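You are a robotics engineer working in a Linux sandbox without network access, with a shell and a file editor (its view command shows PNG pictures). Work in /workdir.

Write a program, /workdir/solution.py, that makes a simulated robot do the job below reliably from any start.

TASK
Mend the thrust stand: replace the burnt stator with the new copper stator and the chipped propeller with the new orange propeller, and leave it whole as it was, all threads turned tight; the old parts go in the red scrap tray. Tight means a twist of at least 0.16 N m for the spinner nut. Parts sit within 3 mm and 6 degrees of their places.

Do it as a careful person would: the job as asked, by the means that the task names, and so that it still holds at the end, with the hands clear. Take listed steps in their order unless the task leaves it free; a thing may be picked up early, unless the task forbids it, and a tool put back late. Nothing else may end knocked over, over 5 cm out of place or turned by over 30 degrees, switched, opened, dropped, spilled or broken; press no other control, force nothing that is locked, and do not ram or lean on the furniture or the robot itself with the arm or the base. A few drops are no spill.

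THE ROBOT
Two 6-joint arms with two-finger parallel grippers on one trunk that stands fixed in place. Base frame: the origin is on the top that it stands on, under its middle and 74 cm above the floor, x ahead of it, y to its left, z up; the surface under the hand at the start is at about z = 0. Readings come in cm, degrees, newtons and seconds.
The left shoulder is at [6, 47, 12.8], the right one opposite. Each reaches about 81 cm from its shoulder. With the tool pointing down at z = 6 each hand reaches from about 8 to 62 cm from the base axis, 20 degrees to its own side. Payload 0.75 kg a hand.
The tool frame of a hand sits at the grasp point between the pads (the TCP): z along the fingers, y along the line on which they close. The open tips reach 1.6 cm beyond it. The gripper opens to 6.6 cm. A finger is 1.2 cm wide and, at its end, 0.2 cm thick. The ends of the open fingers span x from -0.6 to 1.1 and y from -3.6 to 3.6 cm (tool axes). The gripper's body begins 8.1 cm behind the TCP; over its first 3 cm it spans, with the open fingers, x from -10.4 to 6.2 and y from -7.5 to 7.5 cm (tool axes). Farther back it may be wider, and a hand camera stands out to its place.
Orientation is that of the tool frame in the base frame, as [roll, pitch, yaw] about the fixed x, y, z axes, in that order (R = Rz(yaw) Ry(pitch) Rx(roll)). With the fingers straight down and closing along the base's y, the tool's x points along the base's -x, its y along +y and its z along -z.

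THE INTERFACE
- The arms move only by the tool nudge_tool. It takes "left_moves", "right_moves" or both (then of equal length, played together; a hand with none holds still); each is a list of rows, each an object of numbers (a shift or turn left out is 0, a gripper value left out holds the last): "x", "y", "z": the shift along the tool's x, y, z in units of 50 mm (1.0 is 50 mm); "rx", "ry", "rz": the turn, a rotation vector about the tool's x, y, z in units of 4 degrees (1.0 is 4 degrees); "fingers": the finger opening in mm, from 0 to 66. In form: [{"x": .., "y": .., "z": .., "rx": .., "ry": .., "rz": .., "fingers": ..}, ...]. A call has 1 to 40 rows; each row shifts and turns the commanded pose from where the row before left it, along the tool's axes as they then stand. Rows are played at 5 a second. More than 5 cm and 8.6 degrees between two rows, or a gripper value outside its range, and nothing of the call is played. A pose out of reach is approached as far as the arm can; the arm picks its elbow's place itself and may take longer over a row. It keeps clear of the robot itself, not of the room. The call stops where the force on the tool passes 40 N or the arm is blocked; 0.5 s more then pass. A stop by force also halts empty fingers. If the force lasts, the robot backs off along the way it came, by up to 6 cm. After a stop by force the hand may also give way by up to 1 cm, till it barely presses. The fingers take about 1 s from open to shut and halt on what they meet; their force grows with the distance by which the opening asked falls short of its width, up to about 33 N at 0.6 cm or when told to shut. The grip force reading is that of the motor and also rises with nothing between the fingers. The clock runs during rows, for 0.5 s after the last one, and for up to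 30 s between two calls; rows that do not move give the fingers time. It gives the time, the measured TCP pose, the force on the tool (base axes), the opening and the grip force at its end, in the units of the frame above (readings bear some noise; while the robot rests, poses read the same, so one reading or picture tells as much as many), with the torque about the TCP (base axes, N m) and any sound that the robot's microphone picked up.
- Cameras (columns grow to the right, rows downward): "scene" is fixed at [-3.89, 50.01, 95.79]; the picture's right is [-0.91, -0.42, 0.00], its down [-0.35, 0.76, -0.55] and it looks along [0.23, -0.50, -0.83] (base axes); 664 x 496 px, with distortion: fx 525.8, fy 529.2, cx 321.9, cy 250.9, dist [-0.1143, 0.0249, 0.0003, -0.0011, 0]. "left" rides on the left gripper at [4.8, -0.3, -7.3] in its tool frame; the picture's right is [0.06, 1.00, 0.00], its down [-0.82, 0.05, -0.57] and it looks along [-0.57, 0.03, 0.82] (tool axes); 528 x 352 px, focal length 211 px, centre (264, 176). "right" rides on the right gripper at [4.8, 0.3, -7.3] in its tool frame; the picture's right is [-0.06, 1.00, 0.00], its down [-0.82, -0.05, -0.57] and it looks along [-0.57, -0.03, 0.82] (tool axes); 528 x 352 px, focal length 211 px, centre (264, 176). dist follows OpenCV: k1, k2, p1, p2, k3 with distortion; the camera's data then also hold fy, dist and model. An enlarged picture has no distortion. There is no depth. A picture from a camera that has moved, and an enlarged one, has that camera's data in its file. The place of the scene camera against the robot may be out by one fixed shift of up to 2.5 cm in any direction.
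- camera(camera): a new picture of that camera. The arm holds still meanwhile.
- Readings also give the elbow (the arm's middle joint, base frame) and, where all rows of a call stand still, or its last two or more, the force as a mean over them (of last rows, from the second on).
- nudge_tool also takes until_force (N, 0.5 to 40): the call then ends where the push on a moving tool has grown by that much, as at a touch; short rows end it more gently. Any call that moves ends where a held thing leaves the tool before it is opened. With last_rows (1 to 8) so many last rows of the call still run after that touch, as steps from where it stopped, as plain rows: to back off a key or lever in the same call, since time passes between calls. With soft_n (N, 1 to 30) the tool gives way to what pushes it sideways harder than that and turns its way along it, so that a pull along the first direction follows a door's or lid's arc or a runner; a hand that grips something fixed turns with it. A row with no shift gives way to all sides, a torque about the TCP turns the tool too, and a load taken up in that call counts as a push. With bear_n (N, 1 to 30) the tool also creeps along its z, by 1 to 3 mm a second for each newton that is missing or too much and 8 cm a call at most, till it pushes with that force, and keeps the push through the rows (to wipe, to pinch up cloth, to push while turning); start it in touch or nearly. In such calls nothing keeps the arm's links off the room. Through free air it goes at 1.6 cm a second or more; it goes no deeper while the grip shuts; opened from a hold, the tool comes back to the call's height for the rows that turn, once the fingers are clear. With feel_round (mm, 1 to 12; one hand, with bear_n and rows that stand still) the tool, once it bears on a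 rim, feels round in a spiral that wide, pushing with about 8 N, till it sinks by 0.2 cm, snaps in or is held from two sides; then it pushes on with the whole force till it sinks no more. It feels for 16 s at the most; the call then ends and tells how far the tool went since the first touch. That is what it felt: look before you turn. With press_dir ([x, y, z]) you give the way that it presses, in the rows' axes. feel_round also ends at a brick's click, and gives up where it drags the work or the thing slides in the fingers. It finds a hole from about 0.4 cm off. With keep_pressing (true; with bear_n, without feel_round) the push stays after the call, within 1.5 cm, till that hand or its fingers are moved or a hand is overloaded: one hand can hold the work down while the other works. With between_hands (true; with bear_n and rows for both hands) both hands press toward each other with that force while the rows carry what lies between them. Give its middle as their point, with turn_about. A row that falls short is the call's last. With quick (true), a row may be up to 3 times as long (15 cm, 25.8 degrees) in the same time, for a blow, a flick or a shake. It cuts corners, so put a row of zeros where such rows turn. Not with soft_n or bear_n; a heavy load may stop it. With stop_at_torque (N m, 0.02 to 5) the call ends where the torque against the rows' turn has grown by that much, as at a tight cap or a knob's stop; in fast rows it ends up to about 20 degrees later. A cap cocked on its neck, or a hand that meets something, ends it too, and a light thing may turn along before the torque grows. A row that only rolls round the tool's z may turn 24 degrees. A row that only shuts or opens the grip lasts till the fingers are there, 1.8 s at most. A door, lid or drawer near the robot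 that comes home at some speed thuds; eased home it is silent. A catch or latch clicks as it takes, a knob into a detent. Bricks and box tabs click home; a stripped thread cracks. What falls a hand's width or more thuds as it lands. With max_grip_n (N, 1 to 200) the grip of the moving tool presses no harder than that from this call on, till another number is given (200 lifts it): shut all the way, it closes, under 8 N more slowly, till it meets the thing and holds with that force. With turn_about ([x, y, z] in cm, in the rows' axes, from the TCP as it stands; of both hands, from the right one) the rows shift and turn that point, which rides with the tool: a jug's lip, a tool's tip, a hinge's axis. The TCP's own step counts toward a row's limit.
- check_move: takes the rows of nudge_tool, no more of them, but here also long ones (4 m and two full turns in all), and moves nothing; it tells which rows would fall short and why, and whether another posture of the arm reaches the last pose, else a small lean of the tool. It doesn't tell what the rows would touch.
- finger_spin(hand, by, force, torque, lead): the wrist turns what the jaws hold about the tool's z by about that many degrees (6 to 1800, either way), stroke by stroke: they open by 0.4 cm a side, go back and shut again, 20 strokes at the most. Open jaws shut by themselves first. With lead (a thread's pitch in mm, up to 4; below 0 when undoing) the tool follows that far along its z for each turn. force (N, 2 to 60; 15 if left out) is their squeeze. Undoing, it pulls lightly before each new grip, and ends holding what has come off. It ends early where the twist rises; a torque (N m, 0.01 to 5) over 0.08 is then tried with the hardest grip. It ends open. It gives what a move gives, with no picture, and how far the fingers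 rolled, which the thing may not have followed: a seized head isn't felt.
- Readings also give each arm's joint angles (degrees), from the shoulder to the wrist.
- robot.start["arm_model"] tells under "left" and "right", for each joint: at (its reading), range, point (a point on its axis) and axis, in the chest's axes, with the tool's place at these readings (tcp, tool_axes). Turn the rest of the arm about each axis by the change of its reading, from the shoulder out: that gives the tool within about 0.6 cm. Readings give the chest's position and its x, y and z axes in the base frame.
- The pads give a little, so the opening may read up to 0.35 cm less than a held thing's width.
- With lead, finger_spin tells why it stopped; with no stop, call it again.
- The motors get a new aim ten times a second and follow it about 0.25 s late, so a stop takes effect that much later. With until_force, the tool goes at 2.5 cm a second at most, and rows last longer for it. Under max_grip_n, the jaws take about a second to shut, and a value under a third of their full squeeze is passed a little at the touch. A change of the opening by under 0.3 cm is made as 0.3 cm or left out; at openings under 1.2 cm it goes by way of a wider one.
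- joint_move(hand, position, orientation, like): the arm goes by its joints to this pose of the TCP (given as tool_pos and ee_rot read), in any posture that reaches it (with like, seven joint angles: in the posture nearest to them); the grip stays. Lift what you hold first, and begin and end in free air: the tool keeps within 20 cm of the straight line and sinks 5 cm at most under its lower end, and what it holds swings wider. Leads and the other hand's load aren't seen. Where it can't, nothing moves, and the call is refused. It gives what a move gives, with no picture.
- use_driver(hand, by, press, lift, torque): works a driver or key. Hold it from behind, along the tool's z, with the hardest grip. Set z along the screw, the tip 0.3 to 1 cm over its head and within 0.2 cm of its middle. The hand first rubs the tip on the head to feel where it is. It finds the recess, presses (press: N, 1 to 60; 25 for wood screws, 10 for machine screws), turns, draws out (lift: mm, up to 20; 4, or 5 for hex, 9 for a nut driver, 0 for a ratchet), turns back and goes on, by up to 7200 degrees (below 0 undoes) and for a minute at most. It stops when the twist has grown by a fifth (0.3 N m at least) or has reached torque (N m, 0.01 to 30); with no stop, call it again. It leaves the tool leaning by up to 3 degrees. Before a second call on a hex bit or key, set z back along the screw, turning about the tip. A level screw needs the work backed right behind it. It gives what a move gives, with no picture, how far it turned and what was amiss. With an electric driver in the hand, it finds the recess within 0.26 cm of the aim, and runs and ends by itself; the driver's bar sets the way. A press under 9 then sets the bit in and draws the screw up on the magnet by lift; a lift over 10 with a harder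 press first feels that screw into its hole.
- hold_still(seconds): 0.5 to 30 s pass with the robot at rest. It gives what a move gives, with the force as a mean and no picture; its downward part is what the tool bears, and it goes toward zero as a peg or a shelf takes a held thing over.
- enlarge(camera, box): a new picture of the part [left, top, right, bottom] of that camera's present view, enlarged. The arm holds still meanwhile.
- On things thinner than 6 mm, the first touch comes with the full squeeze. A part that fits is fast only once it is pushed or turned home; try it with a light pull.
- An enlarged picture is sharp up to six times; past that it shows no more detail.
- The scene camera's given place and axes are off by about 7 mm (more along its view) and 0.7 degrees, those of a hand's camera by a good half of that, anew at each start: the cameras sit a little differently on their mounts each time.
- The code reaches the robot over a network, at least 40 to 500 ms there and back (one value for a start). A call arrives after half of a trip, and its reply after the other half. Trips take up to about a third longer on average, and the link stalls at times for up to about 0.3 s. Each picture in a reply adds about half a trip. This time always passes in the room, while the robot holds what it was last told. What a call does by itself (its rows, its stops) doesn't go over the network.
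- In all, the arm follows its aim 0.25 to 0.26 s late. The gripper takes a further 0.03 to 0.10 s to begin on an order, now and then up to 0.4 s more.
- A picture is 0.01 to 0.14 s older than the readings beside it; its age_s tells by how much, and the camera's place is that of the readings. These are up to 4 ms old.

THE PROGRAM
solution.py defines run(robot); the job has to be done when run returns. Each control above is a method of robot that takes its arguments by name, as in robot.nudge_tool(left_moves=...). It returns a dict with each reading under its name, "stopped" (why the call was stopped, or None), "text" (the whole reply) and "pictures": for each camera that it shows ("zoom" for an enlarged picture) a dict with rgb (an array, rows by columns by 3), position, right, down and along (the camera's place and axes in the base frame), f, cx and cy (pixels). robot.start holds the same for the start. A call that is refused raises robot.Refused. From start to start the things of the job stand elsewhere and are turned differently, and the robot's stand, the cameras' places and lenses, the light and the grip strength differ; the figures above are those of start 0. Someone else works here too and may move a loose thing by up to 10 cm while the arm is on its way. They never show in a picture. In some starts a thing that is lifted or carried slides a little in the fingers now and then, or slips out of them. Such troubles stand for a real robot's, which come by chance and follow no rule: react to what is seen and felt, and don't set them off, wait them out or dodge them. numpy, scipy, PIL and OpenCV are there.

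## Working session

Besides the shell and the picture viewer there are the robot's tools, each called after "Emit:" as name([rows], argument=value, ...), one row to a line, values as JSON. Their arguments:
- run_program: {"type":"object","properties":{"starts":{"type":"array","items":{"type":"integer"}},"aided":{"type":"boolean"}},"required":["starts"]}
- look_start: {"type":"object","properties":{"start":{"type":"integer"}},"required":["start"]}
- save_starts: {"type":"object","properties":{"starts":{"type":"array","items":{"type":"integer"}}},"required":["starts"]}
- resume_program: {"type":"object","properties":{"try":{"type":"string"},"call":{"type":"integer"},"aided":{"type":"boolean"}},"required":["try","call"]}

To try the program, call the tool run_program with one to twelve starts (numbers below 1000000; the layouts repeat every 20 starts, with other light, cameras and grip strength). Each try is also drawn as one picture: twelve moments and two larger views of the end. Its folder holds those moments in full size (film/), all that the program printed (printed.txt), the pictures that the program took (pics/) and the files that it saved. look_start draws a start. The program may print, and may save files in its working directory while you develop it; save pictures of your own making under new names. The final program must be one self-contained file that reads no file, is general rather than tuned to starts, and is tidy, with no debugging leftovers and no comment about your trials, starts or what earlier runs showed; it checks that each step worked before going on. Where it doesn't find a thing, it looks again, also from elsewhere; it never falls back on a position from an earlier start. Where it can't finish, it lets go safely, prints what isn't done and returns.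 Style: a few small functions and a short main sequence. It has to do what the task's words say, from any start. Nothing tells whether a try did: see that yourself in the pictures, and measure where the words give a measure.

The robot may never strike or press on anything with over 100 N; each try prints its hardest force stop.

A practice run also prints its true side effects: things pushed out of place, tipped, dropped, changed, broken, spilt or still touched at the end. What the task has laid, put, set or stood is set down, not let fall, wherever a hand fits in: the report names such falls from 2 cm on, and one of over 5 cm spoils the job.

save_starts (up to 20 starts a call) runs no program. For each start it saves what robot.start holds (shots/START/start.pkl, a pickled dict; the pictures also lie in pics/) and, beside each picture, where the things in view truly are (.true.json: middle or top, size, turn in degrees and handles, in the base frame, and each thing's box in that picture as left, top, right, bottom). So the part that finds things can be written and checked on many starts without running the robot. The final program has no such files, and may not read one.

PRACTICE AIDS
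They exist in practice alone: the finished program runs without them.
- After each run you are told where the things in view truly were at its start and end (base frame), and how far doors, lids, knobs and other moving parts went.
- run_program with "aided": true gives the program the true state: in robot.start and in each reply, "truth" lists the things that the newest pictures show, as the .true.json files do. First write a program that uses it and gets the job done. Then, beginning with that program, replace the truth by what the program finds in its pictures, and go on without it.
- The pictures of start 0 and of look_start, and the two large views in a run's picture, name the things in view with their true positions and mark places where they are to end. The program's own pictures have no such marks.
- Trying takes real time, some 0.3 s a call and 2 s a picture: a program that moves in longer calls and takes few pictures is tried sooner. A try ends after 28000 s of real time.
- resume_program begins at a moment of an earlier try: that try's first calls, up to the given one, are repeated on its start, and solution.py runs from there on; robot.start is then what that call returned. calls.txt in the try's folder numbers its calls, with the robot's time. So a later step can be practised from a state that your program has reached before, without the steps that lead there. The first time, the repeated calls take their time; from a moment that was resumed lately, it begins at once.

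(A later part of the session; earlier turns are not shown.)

```bash
cd /workdir; ls; ls src dev runs 2>/dev/null; cat src/a_base.py
```

```text
__pycache__
dev
pics
runs
shots
solution.py
src
start0
dev:
an1.py
an2.py
base.py
build.sh
bundle.py
calib.py
common.py
core_v1.py
exp1.py
exp2.py
fing.py
fit.py
geo.py
mont.py
offline.py
poses.pkl
poses.py
vis.py
wrap.py

runs:
002_start0
003_start0
004_start0
004_start10
004_start5
005_start0
005_start10
005_start14
005_start16
005_start5
005_start7
006_start17
006_start19
006_start2
006_start8
007_start0
007_start10
007_start5
008_start0
008_start10
008_start5
009_start0
009_start10
009_start5

src:
a_base.py
b_arm.py
"""Mends the thrust stand: takes its stack apart, swaps stator and propeller, and builds it up again.

Lengths are in cm and angles in degrees. A pose is a 4 x 4 matrix; that of a part lies in the middle of its foot.
"""
from dataclasses import dataclass, replace
from itertools import product
from typing import Callable

import cv2
import numpy as np
from numpy.linalg import inv, norm
from scipy.optimize import least_squares, minimize


class Failed(Exception):
    """A step cannot be done."""


class Slipped(Failed):
    """A part is no longer in the fingers."""


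# ---------------------------------------------------------------- geometry

def frame(shift=(0, 0, 0), turn=(0, 0, 0)):
    T = np.eye(4)
    T[:3, :3], T[:3, 3] = cv2.Rodrigues(np.radians(np.array(turn, float)))[0], shift
    return T


def turned(yaw):
    return frame(turn=(0, 0, yaw))


def raised(T, dz):
    return frame((0, 0, dz)) @ T


def turn_of(T):
    return np.degrees(cv2.Rodrigues(np.ascontiguousarray(T[:3, :3]))[0].ravel())


def heading(v):
    return np.degrees(np.arctan2(v[1], v[0]))


def carry(T, points):
    return np.asarray(points, float) @ T[:3, :3].T + T[:3, 3]


def unit(v):
    return v / (norm(v, axis=-1, keepdims=True) + 1e-9)


def apart(A, B):
    """Distance between two poses as seen from above."""
    return norm(A[:2, 3] - B[:2, 3])


def pose_of(position, *axes):
    u, _, vt = np.linalg.svd(np.transpose(axes))
    T = frame(position)
    T[:3, :3] = u @ vt
    return T


# ---------------------------------------------------------------- colours

def ratio(rgb, a, b):
    return np.log((rgb[..., a] + 8) / (rgb[..., b] + 8))


def blue(rgb):
    return (ratio(rgb, 2, 0) > 0.45) & (ratio(rgb, 2, 1) > 0.15)


def green(rgb):
    return (ratio(rgb, 1, 0) > 0.4) & (ratio(rgb, 1, 2) > 0.05)


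def red(rgb):
    return (ratio(rgb, 0, 1) > 0.55) & (ratio(rgb, 1, 2) < 0.3)


def orange(rgb):
    return (ratio(rgb, 0, 1) > 0.25) & (ratio(rgb, 1, 2) > 0.35)


def grey(rgb):
    return (abs(ratio(rgb, 0, 1)) < 0.3) & (abs(ratio(rgb, 1, 2)) < 0.35)


def dark(rgb):
    return grey(rgb) & (rgb.max(-1) < 110)


def bare(rgb):
    """The pixels of a picture that show the empty table: wide, even patches of its beige."""
    smooth = cv2.GaussianBlur(np.log(rgb + 12), (0, 0), 1.0)
    even = np.hypot(*np.gradient(smooth, axis=(0, 1))).max(-1) < 0.025
    tint = np.dstack([ratio(rgb, 0, 1), ratio(rgb, 1, 2)])
    beige = even & grey(rgb) & (rgb.max(-1) > 80) & (tint.sum(-1) > 0.05)
    if beige.sum() < 1000:
        return np.zeros_like(beige)
    usual = np.median(tint[beige], axis=0)
    _, labels, stats, _ = cv2.connectedComponentsWithStats((even & (rgb.max(-1) > 60)).astype(np.uint8), connectivity=4)
    wide = [i for i in np.flatnonzero(stats[:, 4] > 400) if i and norm(np.median(tint[labels == i], axis=0) - usual) < 0.06]
    return np.isin(labels, wide) & (norm(cv2.blur(tint, (3, 3)) - usual, axis=-1) < 0.14)


# ---------------------------------------------------------------- shapes

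ALL, NEAR, FAR = (-180, 180), (-70, 70), (110, 250)  # arcs of a rim, counted from the side that faces the camera
PLATE = np.array([6.5, 10.5, 0.7])  # half width, half length and height of the stand's plate
TRAY = np.array([8.5, 14.0, 0.4])  # half width, half length and floor height of the tray
SHAFT_TOP = 14.2
SHAFT_RIMS = [(0.29, SHAFT_TOP, ALL), (0.4, 14.0, ALL)]
MOUNT_RIMS = [(2.39, 6.54, ALL), (2.39, 6.03, NEAR)]
THREAD_TOP, PITCH = 14.0, 0.125


def joined(curves):
    return [np.vstack(c) for c in zip(*curves)]


def segment(a, b, n):
    a, b = np.array(a, float), np.array(b, float)
    return np.linspace(a, b, n + 2)[1:-1], np.tile(b - a, (n, 1))


def rim_outline(rims, eye):
    """Points and tangents of rims (radius, height, arc) round the z axis, for a camera at eye."""
    curves = []
    for r, z, (first, last) in rims:
        a = np.radians(heading(eye) + np.linspace(first, last, int((last - first) / 15 * (1 + r)), endpoint=False))
        curves.append((np.c_[r * np.cos(a), r * np.sin(a), z + 0 * a], np.c_[-np.sin(a), np.cos(a), 0 * a]))
    return joined(curves)


def dome_outline(eye):
    """The far contour of the spinner nut's dome."""
    t = np.sin(np.linspace(0, 1.5, 300))
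    r, z = 1.327 * (1 - t ** 1.9) ** 0.6, 1.39 + 2.01 * t
    a = np.radians(np.linspace(95, 265, 48))
    facing = np.gradient(z) * (norm(eye[:2]) * np.cos(a)[:, None] - r) - np.gradient(r) * (eye[2] - z)
    k, a = (facing > 0).argmax(1), a + np.radians(heading(eye))
    points = np.c_[r[k] * np.cos(a), r[k] * np.sin(a), z[k]]
    return points, np.gradient(points, axis=0)


def plate_outline(eye):
    corners = PLATE * [(1, 1, 1), (-1, 1, 1), (-1, -1, 1), (1, -1, 1), (1, 1, 1)]
    sides = []
    for a, b in zip(corners, corners[1:]):
        drop = [0, 0, PLATE[2] * (np.cross(b - a, eye - a)[2] < 0)]
        sides.append(segment(a - drop, b - drop, 50))
    return joined(sides)


def finger_outline(gap):
    corners = np.array([(1.09, 0.84, 0.18), (0.79, 0.18, 1.68), (0.79, 0, 1.68), (-0.19, 0, 1.65), (-1.11, 0.25, -0.85)])
    curves = []
    for s in (-1, 1):
        p = (corners + [0, gap / 2, 0]) * [1, s, 1]
        curves += [segment(*(p[i], p[i + 1])[::s], 12) for i in (0, 2, 3)]
    return joined(curves)


def bored(radius, height, bore, foot=True):
    """The rims of a chamfered disc with a hole."""
    rims = [(radius, height - 0.06, ALL), (radius - 0.06, height, NEAR), (bore, height - 0.06, ALL), (bore + 0.06, height, FAR)]
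    return rims + [(radius, 0.06, NEAR)] * foot


@dataclass(eq=False)
class Part:
    name: str
    seat: float  # height of its foot on the stand
    height: float
    width: float  # where the fingers take it
    grip: float  # height of the fingertips over its foot
    rims: list
    colour: Callable
    face: float  # a radius at which its top shows that colour
    fold: int = 0  # how often its looks repeat in a turn; 0 if it is plain
    marks: tuple = ()  # the radii at which that shows
    blade: float = 0.0  # how far it reaches along its x
    hollow: float = 0.0  # how far over its foot the hole for the shaft begins
    domed: bool = False

    def outline(self, eye):
        return joined([rim_outline(self.rims, eye)] + ([dome_outline(eye)] if self.domed else []))

    def spine(self, pose):
        """Points along the part as it lies at a pose."""
        return carry(pose, [(x, 0, self.height) for x in np.linspace(-self.blade, self.blade, int(self.blade) * 2 + 1)])


NUT = Part("spinner nut", 13.2, 3.4, 2.8, 0.45, [(1.395, 1.37, (-80, 80)), (1.327, 1.39, (-80, 80)), (1.39, 0.05, NEAR)], grey, 0.3, domed=True)
WASHER = Part("red prop washer", 12.4, 0.7, 2.8, 0.2, bored(1.392, 0.7, 0.44), red, 0.9)
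OLD_PROP = Part("chipped propeller", 11.3, 1.1, 2.0, 0.35, bored(0.994, 1.1, 0.44), dark, 0.75, 2, (4, 5, 6, 7, 8), blade=11.4)
HUB = Part("knurled drive hub", 10.1, 1.2, 2.4, 0.3, bored(1.193, 1.2, 0.44), grey, 0.8)
BELL = Part("motor bell", 6.8, 3.3, 5.2, 1.6, bored(2.585, 3.3, 0.44, False), green, 1.0, 6, (1.55, 1.7, 1.85), hollow=2.9)
OLD_STATOR = Part("burnt stator", 6.6, 2.4, 4.2, 1.0, bored(1.093, 2.4, 0.745, False), dark, 1.5, 12)
NEW_PROP = replace(OLD_PROP, name="new orange propeller", colour=orange)
NEW_STATOR = replace(OLD_STATOR, name="new copper stator", colour=orange, marks=(1.4, 1.55, 1.7))


# ---------------------------------------------------------------- pictures

class View:
    """A picture of a hand camera, with the joint angles and the camera's pose at which it was taken."""

    def __init__(self, picture, q, pose):
        self.rgb, self.q, self.pose = picture["rgb"].astype(np.float32), q, pose
        self.f, self.centre = picture["f"], np.array([picture["cx"], picture["cy"]]) - 0.5

    def project(self, points, pose=None):
        d = carry(inv(self.pose if pose is None else pose), points)
        return self.centre + self.f * d[..., :2] / np.maximum(d[..., 2:], 1e-3)

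    def sample(self, uv, image=None):
        uv, image = uv.astype(np.float32), self.rgb if image is None else image.astype(np.float32)
        return cv2.remap(image, uv[..., 0], uv[..., 1], cv2.INTER_LINEAR)

    def shows(self, mask, points):
        """Whether a mask over the picture is set at these points of the room (rows by columns by 3)."""
        return self.sample(self.project(points), mask) > 0.5

    def edges(self, points, tangents, reach, test, pose):
        """The strongest edges that pass a colour test across an outline: its points, their pixels and the normals."""
        uv = self.project(points, pose)
        t = unit(self.project(points + 0.01 * tangents, pose) - uv)
        normal = np.stack([-t[:, 1], t[:, 0]], 1)
        s = np.arange(-reach - 3, reach + 3.01, 0.5)
        across = uv[:, None] + normal[:, None] * s[:, None]
        line, within = self.sample(across), self.sample(across, np.ones(self.rgb.shape[:2])) > 0.99
        inner, outer = line[:, :-12], line[:, 12:]
        slope = ((line[:, 7:-5] - line[:, 5:-7]) * unit(outer - inner)).sum(-1)
        score = slope * (test(inner, outer) & within[:, :-12] & within[:, 12:])
        i, k = np.arange(len(uv)), np.clip(score.argmax(1), 1, score.shape[1] - 2)
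        a, b, c = slope[i, k - 1], slope[i, k], slope[i, k + 1]
        ok = (score[i, k] > 8) & (b >= a) & (b >= c)
        found = uv + normal * (s[k + 6] + 0.25 * (a - c) / np.minimum(a - 2 * b + c, -1e-6))[:, None]
        return points[ok], found[ok], normal[ok]

    def misfit(self, edges, pose):
        points, found, normal = edges
        return ((self.project(points, pose) - found) * normal).sum(1)

    def fit_camera(self, pose, outline, test, spread):
        """The camera's pose that lays an outline on the picture's edges, and those edges (None if it does not fit)."""
        x = np.zeros(6)
        moved = lambda x: pose @ frame(x[:3], x[3:])
        for reach in (40, 25, 12, 6, 3, 2):
            edges = self.edges(*outline(moved(x)[:3, 3]), reach, test, moved(x))
            x = least_squares(lambda x: np.r_[self.misfit(edges, moved(x)), 0.5 * x / spread], x, loss="cauchy", f_scale=reach / 4).x
        fits = len(edges[0]) >= 45 and np.median(abs(self.misfit(edges, moved(x)))) < 0.5
        return moved(x), edges if fits else None

    def edge_field(self, sigma):
        """The edges' directions as doubled angles, each weighted by how much it stands out from its surroundings."""
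        gy, gx = np.gradient(cv2.GaussianBlur(self.rgb, (0, 0), sigma) * sigma, axis=(0, 1))
        xx, yy, xy = (gx * gx).sum(-1), (gy * gy).sum(-1), (gx * gy).sum(-1)
        around = xx + yy + 2 * cv2.GaussianBlur(xx + yy, (0, 0), 2 * sigma + 2) + 6
        return (1.6 * np.dstack([xx - yy, 2 * xy]) / around[..., None]).astype(np.float32)

    def agreement(self, field, curve, pose, shifts=np.zeros((1, 3))):
        """How well an outline at a pose follows the picture's edges, for each shift of it."""
        points = carry(pose, curve[0])
        t = unit(self.project(carry(pose, curve[0] + 0.01 * unit(curve[1]))) - self.project(points))
        expected = np.c_[t[:, 1] ** 2 - t[:, 0] ** 2, -2 * t[:, 0] * t[:, 1]]
        return (self.sample(self.project(points + shifts[:, None]), field) * expected).sum(-1).mean(1)

    def locate(self, outline, pose, span, depth=0.7, tilt=0.0):
        """The pose near a guess at which an outline fits best, and a score; tilt is how far it may well lean."""
        pixels = self.f / norm(pose[:3, 3] - self.pose[:3, 3])
        for step in (max(0.08, span / 20), 0.025):
            curve = outline(carry(inv(pose), self.pose[:3, 3]))
            middle = frame(curve[0].mean(0))
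            axes = np.array([pose[:3, 0], pose[:3, 1], 3 * unit((pose @ middle)[:3, 3] - self.pose[:3, 3])])
            field, across = self.edge_field(max(0.7, 0.45 * step * pixels)), np.arange(-span, span + 0.01, step)
            shifts = np.array(list(product(across, across, np.arange(-depth / 3, depth / 3 + 0.01, step)))) @ axes
            pose = frame(shifts[self.agreement(field, curve, pose, shifts).argmax()]) @ pose
            span, depth = 2 * step, min(depth, 0.45)
        moved = lambda x: frame(0.02 * x[:3] @ axes) @ pose @ middle @ frame(turn=(*x[3:] * tilt, 0)) @ inv(middle)
        cost = lambda x: 0.002 * x[3:] @ x[3:] - self.agreement(field, curve, moved(x))[0]
        best = minimize(cost, np.zeros(5), method="Nelder-Mead", options=dict(initial_simplex=np.eye(6, 5, -1), xatol=0.05))
        return moved(best.x), -best.fun

    def circles(self, colour, pose, radii, z):
        """Where circles round a pose show a colour: the share of the radii, for each degree."""
        a = np.radians(np.arange(360))
        points = np.array([np.c_[r * np.cos(a), r * np.sin(a), z + 0 * a] for r in radii])
        return self.shows(colour(self.rgb), carry(pose, points)).mean(0)

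    def twist(self, part, pose):
        """By how much a part is turned against a pose, as far as its looks tell."""
        share = self.circles(part.colour, pose, part.marks, part.height - (0.55 if part.blade else 0.05))
        return np.angle(share @ np.exp(1j * part.fold * np.radians(np.arange(360))), deg=True) / part.fold

    def recognise(self, part, pose, span, depth=0.7, tilt=0.0):
        """The pose of a part near a guess, or None if neither shape nor colour bear it out."""
        pose, score = self.locate(part.outline, pose, span, depth, tilt)
        coloured = self.circles(part.colour, pose, [part.face], part.height - 0.05).mean()
        return pose if score > 0.36 and coloured > 0.35 else None
```

```bash
cd /workdir; cat src/b_arm.py; cat dev/build.sh; cat dev/wrap.py
```

```text
# ---------------------------------------------------------------- the arms

TIP = np.array([0.25, 0.0, 1.65])  # the middle between the fingertips, in the tool frame
PLAY = np.array([0.15, 0.9, 0.45, 0.2, 0.25, 0.25])  # how far each joint trails its command
LOW, HIGH = np.array([-170, -70, 27, -120, 15, -168]), np.array([170, 66, 168, 120, 122, 168])
CRUISE = 18.5  # height of the fingertips on their way
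POLE = np.array([(4.5 - 0.33 * z, 0, z) for z in range(9, 60, 2)])  # the middle of the robot's trunk


def tool_at(tips, yaw, lean=0.0):
    """The tool's pose with the fingertips at a point; the camera looks along yaw and the fingers lean that way."""
    return frame(tips, (0, 0, yaw)) @ frame(turn=(0, 180 - lean, 0)) @ frame(-TIP)


class Arm:
    """An arm with its camera. Its poses are true ones, as far as calibrate has found the errors of the readings."""

    def __init__(self, robot, side):
        self.robot, self.side = robot, side
        model, chest, used = robot.start["arm_model"][side], np.array(robot.start["chest position"]), [0, 1, 3, 4, 5, 6]
        self.zero, self.points = np.array(model["at"])[used], np.array(model["point"])[used] + chest
        self.axes, self.shoulder = unit(np.array(model["axis"])[used]), self.points[1]
        self.home = pose_of(model["tcp"] + chest, *model["tool_axes"])
        self.read(robot.start)
        self.aim, self.way = self.q, np.zeros(6)
        self.mount = self.lens = inv(self.forward(self.q)[0]) @ self.stated(robot.start["pictures"][side])
        self.error, self.plate_views = np.zeros(15), []
        self.part = self.held = None

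    @staticmethod
    def stated(picture):
        return pose_of(picture["position"], picture["right"], picture["down"], picture["along"])

    def forward(self, q):
        """The tool's pose as it is read at these joint angles, and its Jacobian."""
        T, axes, points = np.eye(4), [], []
        for axis, point, angle in zip(self.axes, self.points, q - self.zero):
            axes.append(T[:3, :3] @ axis)
            points.append(carry(T, point))
            joint = frame(turn=axis * angle)
            joint[:3, 3] = point - joint[:3, :3] @ point
            T = T @ joint
        T = T @ self.home
        return T, np.vstack([np.radians(np.cross(axes, T[:3, 3] - points)).T, np.transpose(axes)])

    def inverse(self, T, q):
        for _ in range(25):
            now, J = self.forward(q)
            miss = np.r_[T[:3, 3] - now[:3, 3], turn_of(T @ inv(now))]
            if abs(miss).max() < 1e-3:
                return (q + 180) % 360 - 180
            step = np.linalg.solve(J.T @ J + 1e-5 * np.eye(6), J.T @ miss)
            q = q + step / max(1, abs(step[:5]).max() / 20)
        return None

    def read(self, reply):
        roll, pitch, yaw = reply[self.side + "_ee_rot"]
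        T = frame(reply[self.side + "_tool_pos"], (0, 0, yaw)) @ frame(turn=(0, pitch, 0)) @ frame(turn=(roll, 0, 0))
        joints = np.delete(reply[self.side + "_joint angles"], 2)
        q = self.inverse(T, joints)
        self.q, self.gap, self.reply = joints if q is None else q, reply[self.side + "_finger_gap"], reply

    def camera_at(self, q, error=None):
        """The camera's true pose; the error holds offsets of the joints, of the arm's foot and of the camera's mount."""
        e = self.error if error is None else error
        return frame(e[6:9]) @ self.forward(q + e[:6])[0] @ self.lens @ frame(e[9:12], e[12:])

    def pose(self, q=None):
        return self.camera_at(self.q if q is None else q) @ inv(self.lens)

    def joints_for(self, T, near=None):
        e = self.error
        if near is None:
            out = T[:3, 3] - self.shoulder
            waist = heading(out) * np.sign(self.axes[0, 2])
            near = np.array([waist, 15, 80, 0, 85, heading(out) * -np.sign(self.shoulder[1]) + 0.0])
        q = self.inverse(frame(-e[6:9]) @ T @ self.lens @ inv(self.lens @ frame(e[9:12], e[12:])), near)
        return None if q is None else q - e[:6]

    def reach(self, T):
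        """The joint angles for a pose, or None if it is out of reach."""
        q = self.joints_for(T) if norm(carry(T, (0, 0, -20)) - self.shoulder) < 63 else None
        return q if q is not None and (q > LOW).all() and (q < HIGH).all() else None

    def gate(self, T):
        """A pose lifted to the height for travelling, and drawn towards the shoulder as far as the reach demands."""
        tips = carry(T, TIP)
        back, up = unit((self.shoulder - tips) * [1, 1, 0]), [0, 0, max(0, CRUISE - tips[2])]
        for d in sorted(range(-8, 30), key=abs):
            if self.reach(frame(d * back + up) @ T) is not None:
                return frame(d * back + up) @ T
        raise Failed("the %s hand cannot get over a place" % self.side)

    def nudge(self, rows, **options):
        """Plays rows and tells whether they ran to their end."""
        self.read(self.robot.nudge_tool(**{self.side + "_moves": rows}, **options))
        if self.reply["stopped"]:
            self.aim, self.way = self.q, np.zeros(6)
        if self.part and self.gap < self.part.width - 0.6:
            part, self.part = self.part, None
            raise Slipped("the %s has slipped from the fingers" % part.name)
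        return not self.reply["stopped"]

    def line_to(self, T, step):
        start, end = self.pose(), self.joints_for(T)
        if end is None:
            raise Failed("the %s hand cannot reach its goal" % self.side)
        end[5] += 360 * np.round((self.q[5] - end[5]) / 360) * (abs(end[5]) > HIGH[5] - 8 and abs(end[5] - self.q[5]) > 340)
        n = int(max(norm(T[:3, 3] - start[:3, 3]) / step, abs(end - self.q).max() / 5, norm(turn_of(T @ inv(start))) / 5)) + 1
        path = []
        for s in np.arange(1, n + 1) / n:
            q = self.q + s * (end - self.q)
            between = self.pose(q)
            between[:3, 3] = start[:3, 3] + s * (T[:3, 3] - start[:3, 3])
            exact = self.joints_for(between, q)
            path.append(q if exact is None else np.clip(exact, LOW - 4, HIGH + 3))
        return path

    def move(self, T, step=2.0, free=True):
        """Goes straight to a pose, each joint led by its play. Through free air, what it falls short is made up next time."""
        rows, last, path = [], self.q, self.line_to(T, step)
        for q in path:
            self.way = np.where(abs(q - last) > 0.03, np.sign(q - last), self.way)
            aim = q + PLAY * self.way
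            row = inv(self.forward(self.aim)[0]) @ self.forward(aim)[0]
            rows += self.rows_for(row)
            self.aim, last = aim, q
        done = all(self.nudge(rows[i:i + 40]) for i in range(0, len(rows), 40))
        if done and free:
            self.aim = self.aim - np.clip(path[-1] - self.q, -1, 1)
        return done

    @staticmethod
    def rows_for(step):
        """The rows for a step of the tool: one, or as many as the limits of a row demand."""
        n = int(max(norm(step[:3, 3]) / 4.8, norm(turn_of(step)) / 8.3)) + 1
        knots = [frame(step[:3, 3] * i / n, turn_of(step) * i / n) for i in range(n + 1)]
        steps = [inv(a) @ b for a, b in zip(knots, knots[1:])]
        return [dict(zip(("x", "y", "z", "rx", "ry", "rz"), np.r_[s[:3, 3] / 5, turn_of(s) / 4].tolist())) for s in steps]

    def settle(self, T, within=0.1, tries=8):
        for _ in range(tries):
            self.move(T, 1.0)
            if norm((self.pose() - T)[:3, 3] * [1, 1, 0.7]) < within:
                return True
        return False

    def travel(self, T):
        """Goes up, across and down to a pose; near the trunk it turns only where it has swung clear of it."""
        start, end = self.gate(self.pose()), self.gate(T)
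        stops = [start, end, T]
        line = np.linspace(start[:3, 3], end[:3, 3], 21)
        away = (line - POLE[5]) * [1, 1, 0]
        if norm(away, axis=1).min() < 18 and (apart(start, end) > 8 or norm(turn_of(start @ inv(end))) > 30):
            via = line[10] + unit(away[10]) * max(0, 22 - norm(away[10]))
            stops[1:1] = [self.gate(frame(via - S[:3, 3]) @ S) for S in (start, end)]
        if apart(self.pose(), T) < 1.5 and norm(turn_of(self.pose() @ inv(T))) < 10:
            stops = [T]
        for stop in stops:
            if stop is T or norm((self.pose() - stop)[:3, 3]) > 0.7 or norm(turn_of(self.pose() @ inv(stop))) > 3:
                if not (self.move(stop) or self.move(stop)):
                    raise Failed("the %s hand is stopped on its way: %s" % (self.side, self.reply["stopped"]))

    def roll(self, to, pace=20, **options):
        """Turns the last joint alone to an angle, by pace degrees a row."""
        angle = to - self.aim[5]
        n = int(abs(angle) / pace) + 1
        self.aim = np.r_[self.aim[:5], to]
        rows = [{"rz": float(angle / n / 4)}] * n
        return all(self.nudge(rows[i:i + 40], **options) for i in range(0, n, 40))

    def fingers(self, gap):
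        self.part = None
        self.nudge([{"fingers": float(np.clip(10 * gap, 0, 66))}, {}]) or self.nudge([{"fingers": float(np.clip(10 * gap, 0, 66))}, {}])

    def shut_on(self, part):
        """Shuts the fingers and tells whether they have met something as wide as the part."""
        self.fingers(0)
        self.part = part if -0.5 < self.gap - part.width < 0.25 else None
        return self.part is part

    def look(self, points=None, margin=0.0):
        """A view of all that the camera sees, or enlarged so as to show these points with a margin round them."""
        if points is None:
            picture = self.robot.camera(camera=self.side)["pictures"][self.side]
        else:
            whole = View(self.robot.start["pictures"][self.side], self.q, self.camera_at(self.q))
            size = np.array(whole.rgb.shape[1::-1])
            uv = np.clip(whole.project(points), 0, size)
            pad = margin * whole.f / max(3, carry(inv(whole.pose), points)[:, 2].mean())
            half = size * np.clip(((np.ptp(uv, axis=0) / 2 + pad) / size).max(), 1 / 12, 1 / 2)
            middle = np.clip((uv.min(0) + uv.max(0)) / 2, half, size - half)
            box = np.r_[middle - half, middle + half].round().astype(int).tolist()
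            picture = self.robot.enlarge(camera=self.side, box=box)["pictures"]["zoom"]
        q = self.inverse(self.stated(picture) @ inv(self.mount), self.q)
        q = self.q if q is None else q
        return View(picture, q, self.camera_at(q))

    def look_at(self, part, pose, margin):
        return self.look(carry(pose, part.outline(carry(inv(pose), self.camera_at(self.q)[:3, 3]))[0]), margin)

    def find_fingers(self):
        """Learns from the fingers' outline how the camera truly sits on the hand; tells whether it has."""
        self.fingers(4.4)
        outline = finger_outline(self.gap)
        view = self.look(carry(self.pose(), outline[0]), 1.0)
        against_light = lambda inner, outer: (inner.max(-1) < 90) & (outer.max(-1) > inner.max(-1) + 35)
        lens, edges = view.fit_camera(self.mount, lambda eye: outline, against_light, np.repeat([0.5, 0.15], 3))
        self.lens = self.lens if edges is None else lens
        self.fingers(6.6)
        return edges is not None

    def calibrate(self, view, seen, stand, loose):
        """Fits the errors of the readings to one more view of the stand's plate, which it shows near the pose seen.

        Returns the stand's pose, which is fitted along with them if loose."""
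        against_table = lambda inner, outer: blue(inner) & grey(outer) & (ratio(outer, 2, 0) < 0.15) & (outer[..., 0] > inner[..., 0] + 25)
        edges = view.fit_camera(inv(seen) @ view.pose, plate_outline, against_table, np.repeat([1.0, 3.0], 3))[1]
        if edges is None:
            return stand
        self.plate_views.append((view, edges))
        spread = np.r_[1 if loose else 2, 1, 1, 3, 3, 3, [0.5 if loose else 2] * 2, 1, [0.1] * 3, [0.3] * 3, [10 if loose else 1e-3] * 3]
        moved = lambda x: stand @ frame((*x[15:17], 0), (0, 0, x[17]))
        misfit = lambda x: np.concatenate([v.misfit(e, inv(moved(x)) @ self.camera_at(v.q, x[:15])) for v, e in self.plate_views] + [x / spread])
        x = least_squares(misfit, np.r_[self.error, 0, 0, 0], loss="soft_l1", x_scale=spread, max_nfev=25).x
        self.error = x[:15]
        return moved(x)
#!/bin/bash
cd /workdir; cat "$@" dev/wrap.py > solution.py


# ---- dev wrapper ----
import pickle as _pickle, time as _time, traceback as _tb, sys as _sys, zlib as _zlib
np.set_printoptions(suppress=True, linewidth=220, precision=2, floatmode='fixed', sign=' ')
class _Log:
    def __init__(s, robot, past=()):
        s._r = robot; s.Refused = robot.Refused; s.past = list(past); s.start = past[0][2] if past else robot.start
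        s.log = [('start', {}, s.start)]; s.truth = {}; s.note(s.start)
    def note(s, r):
        for t in r.get('truth') or []:
            if 'centre' in t: s.truth[t['name']] = t
    def __getattr__(s, name):
        def call(**k):
            r = s.past[len(s.log)][2] if len(s.log) < len(s.past) else getattr(s._r, name)(**k)
            s.log.append((name, k, r)); s.note(r)
            if r.get('stopped'): print('   [call %d %s stopped: %s]' % (len(s.log) - 1, name, r['stopped']))
            if 'sound' in r: print('   [call %d sound: %s]' % (len(s.log) - 1, r['sound']))
            return r
        return call
_run = run
def run(robot):
    past = ()
    if globals().get('RESUME'): past = _pickle.load(open('/workdir/runs/%s/log.pkl' % RESUME[0], 'rb'))[:RESUME[1] + 1]
    L = _Log(robot, past); globals()['LOG'] = L
    try: _run(L)
    except Exception: _tb.print_exc(file=_sys.stdout)
    finally: _pickle.dump(L.log, open('log.pkl', 'wb'))
```

```bash
cd /workdir; cat dev/exp2.py; cat dev/common.py; cat dev/offline.py; cat dev/mont.py
```

```text
OUT=open('out.txt','w')

def spots(robot,S,n):
    T=robot.truth; st=np.array(T['new copper stator']['centre'][:2]); pr=T['new orange propeller']; a=np.radians(pr['yaw'])
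    obs=[st]+[np.array(pr['centre'][:2])+s*np.array([np.cos(a),np.sin(a)]) for s in range(-10,11,2)]
    out=[]
    for p in sorted(((x,y) for x in range(14,44,2) for y in range(-44,-10,2)),key=lambda p:norm(np.subtract(p,(24,-22)))):
        p=np.array(p,float)
        if norm(np.maximum(abs(p-S[:2])-PLATE[:2],0))>6 and min(norm(p-o) for o in obs)>7 and norm(p-[6,-47])>22:
            obs.append(p); out.append(np.r_[p,0])
    return out[:n]
def on_axis(P,yaw,x=0.25): return tool_at(P,yaw)@frame((TIP[0]-x,0,0))
def say(robot,R,S,txt,*names): print(file=OUT,*[len(robot.log)-1,txt,'tips',tips(R)-S,'gap',R.gap,'F',R.reply['right_force'],*[tr(robot,n) for n in names]],flush=True)
def run(robot):
    S,L,R=prepare(robot); N={n:np.array(robot.truth[n]['centre']) for n in ('new copper stator','new orange propeller')}; P=spots(robot,S,6); print(P)
    T=on_axis(S+[0,0,13.6],-100,0.15)
    R.move(raised(T,4.5)); R.settle(raised(T,4.5)); R.fingers(4.2); print(R.q)
    for i in range(12):
        R.move(T,1.0); R.settle(T); say(robot,R,S,'at')
        R.fingers(0); say(robot,R,S,'shut')
        R.roll(-300,12 if i==0 else 20); say(robot,R,S,'rolled'); print(R.reply['right_moment'])
        z=tips(R)[2]
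        if i>=6:
            U=R.pose(); U[:3,3]=T[:3,3]; R.move(raised(U,1.2),1.0,free=False)
        zoom_on(R,S+[0,0,14],3.5); say(robot,R,S,'pulled','spinner nut')
        if robot.truth['spinner nut']['centre'][2]>14.9+0.11*(i+1)+0.4: break
        if i>=6: R.move(U,1.0,free=False)
        R.fingers(4.2); R.roll(300); say(robot,R,S,'back'); T=raised(T,0.1)
    R.move(raised(U,5)); zoom_on(R,tips(R),3.5); zoom_on(R,S+[0,0,14],2.5); say(robot,R,S,'up','spinner nut')
    def put(P,h,yaw,name):
        T=on_axis(P+[0,0,h],yaw); R.move(raised(T,19)); R.move(raised(T,2)); R.settle(raised(T,2)); zoom_on(R,tips(R),4); say(robot,R,S,'over',name)
        R.move(raised(T,-0.1),0.5,free=False); zoom_on(R,tips(R),4); say(robot,R,S,'down',name); R.fingers(min(R.gap+1.5,6.6)); R.move(raised(T,5),1.0); zoom_on(R,P+[0,0,1],3.2); say(robot,R,S,'left',name); R.move(raised(T,19)); R.look(); zoom_on(R,P+[0,0,1],4.2)
    put(P[0],0.4,0,'spinner nut')
    for k,(name,z,w,yaw) in enumerate((('red prop washer',12.4,2.8,90),('chipped propeller',11.3,2.2,90),('knurled drive hub',10.1,2.4,90),('motor bell',6.8,5.2,90),('burnt stator',6.6,4.2,90))):
        h={0:0.45,1:0.7,2:0.65,3:1.8,4:1.2}[k]
        T=on_axis(S+[0,0,z+h],yaw); H=on_axis(S+[0,0,17],yaw)
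        R.move(raised(H,2)); R.fingers(min(w+1.6,6.6)); R.move(H); R.settle(H); zoom_on(R,S+[0,0,z+1],3.5); R.move(T,1.0); R.settle(T); zoom_on(R,S+[0,0,z+1],3.5); say(robot,R,S,'at',name)
        R.fingers(0); say(robot,R,S,'shut'); R.move(raised(H,h+1),0.5); zoom_on(R,tips(R),3.5); say(robot,R,S,'lifted',name)
        if k==1:
            R.move(raised(H,5)); break_yaw=90
        put(P[k+1],h,yaw,name) if k!=1 else put(np.array([19,4,0.]),h,90,name)
    for lean,z in ((0,19),(30,14)):
        R.move(tool_at(S+[-1-lean*0.2,0,z],0,lean)); zoom_on(R,S+[0,0,10],6); zoom_on(R,S+[0,0,13.5],1.8); zoom_on(R,S+[0,0,8],3)
    for n,p in N.items():
        R.move(tool_at(p*[1,1,0]+[0,0,20],0)); R.look(); zoom_on(R,p,4.2); R.move(tool_at(p*[1,1,0]+[0,0,6],0)); R.look(); zoom_on(R,p,3.2); R.move(tool_at(p*[1,1,0]+[0,0,20],0))

def tr(robot,name):
    t=robot.truth[name]; return '%s %s yaw %s tilt %s'%(name,t['centre'],t['yaw'],t['tilt'])
def zoom_on(arm,P,half):
    v=View(dict(rgb=np.zeros((2,2,3)),f=211.2,cx=264,cy=176),None,arm.camera_at(arm.q)); uv=v.project(np.array(P,float)); h=half*211.2/carry(inv(v.pose),P)[2]
    h=min(h,170); uv=np.clip(uv,[1.5*h,h],[528-1.5*h,352-h])
    return arm.look([int(uv[0]-1.5*h),int(uv[1]-h),int(uv[0]+1.5*h),int(uv[1]+h)])
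def tips(arm): return carry(arm.pose(),TIP)
def prepare(robot):
    S=np.array(robot.truth['spinner nut']['centre'][:2]+[0.])
    L,R=Arm(robot,'left'),Arm(robot,'right')
    L.move(tool_at([25,40,25],0))
    R.move(tool_at(S+[-2,-6,24],0)); R.fingers(4.4); print('fingers',R.find_fingers(),(inv(R.mount)@R.lens)[:3,3]); R.fingers(6.6)
    R.calibrate(S,(30,20,12,6,3,2))
    for dp,yaw,lean in(((-3,0,22),0,-10),((-4,-10,22),70,0),((-10,-3,20),20,20),((0,-5,22),-50,0),((0,-2,21),90,0),((-2,0,20),0,0)):
        T=tool_at(S+dp,yaw,lean)
        if R.reaches(T): R.move(T); R.calibrate(S)
        else: print('no reach',dp)
    print('err',R.error)
    return S,L,R
"""views(run) -> list of dicts, by replaying the run's own solution.py on its log"""
import pickle,os,sys,io,contextlib,numpy as np
def views(run):
    d='/workdir/runs/'+run; out=d+'/views.pkl'
    if os.path.exists(out): return pickle.load(open(out,'rb'))
    log=pickle.load(open(d+'/log.pkl','rb')); os.makedirs('/tmp/rp',exist_ok=True); cwd=os.getcwd(); os.chdir('/tmp/rp')
    g={'__name__':'x'}; exec(open(d+'/solution.py').read(),g)
    class R: Refused=RuntimeError
    L=g['_Log'](R(),log); g['LOG']=L; V=[]; look=g['Arm'].look
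    def look2(s,*a,**k):
        v=look(s,*a,**k)
        V.append(dict(call=len(L.log)-1,side=s.side,rgb=v.rgb.astype(np.uint8),f=v.f,cx=v.centre[0]+.5,cy=v.centre[1]+.5,pose=v.pose,q=v.q,lens=s.lens.copy(),gap=s.gap,truth=dict(L.truth))); return v
    g['Arm'].look=look2
    with contextlib.redirect_stdout(io.StringIO()):
        try: g['_run'](L)
        except Exception as e: pass
    os.chdir(cwd); pickle.dump(V,open(out,'wb')); return V
import sys,pickle,numpy as np
from PIL import Image, ImageDraw
def mont(ims,out='/tmp/m.png',cols=3,labels=None,scale=1.0,rot=False):
    ims=[Image.fromarray(np.ascontiguousarray(i[::-1,::-1] if rot else i)) if isinstance(i,np.ndarray) else i for i in ims]
    w,h=int(max(i.width for i in ims)*scale),int(max(i.height for i in ims)*scale)
    M=Image.new('RGB',(w*min(cols,len(ims)),h*((len(ims)+cols-1)//cols)))
    for n,i in enumerate(ims):
        i=i.resize((int(i.width*scale),int(i.height*scale)),Image.LANCZOS) if scale!=1 else i.copy()
        if labels: ImageDraw.Draw(i).text((4,4),str(labels[n]),fill=(255,255,0))
        M.paste(i,((n%cols)*w,(n//cols)*h))
    M.save(out)
def pics(path):
    L=pickle.load(open(path,'rb'))
    return [(i,c,p,e[2]) for i,e in enumerate(L) for c,p in e[2].get('pictures',{}).items()]
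```

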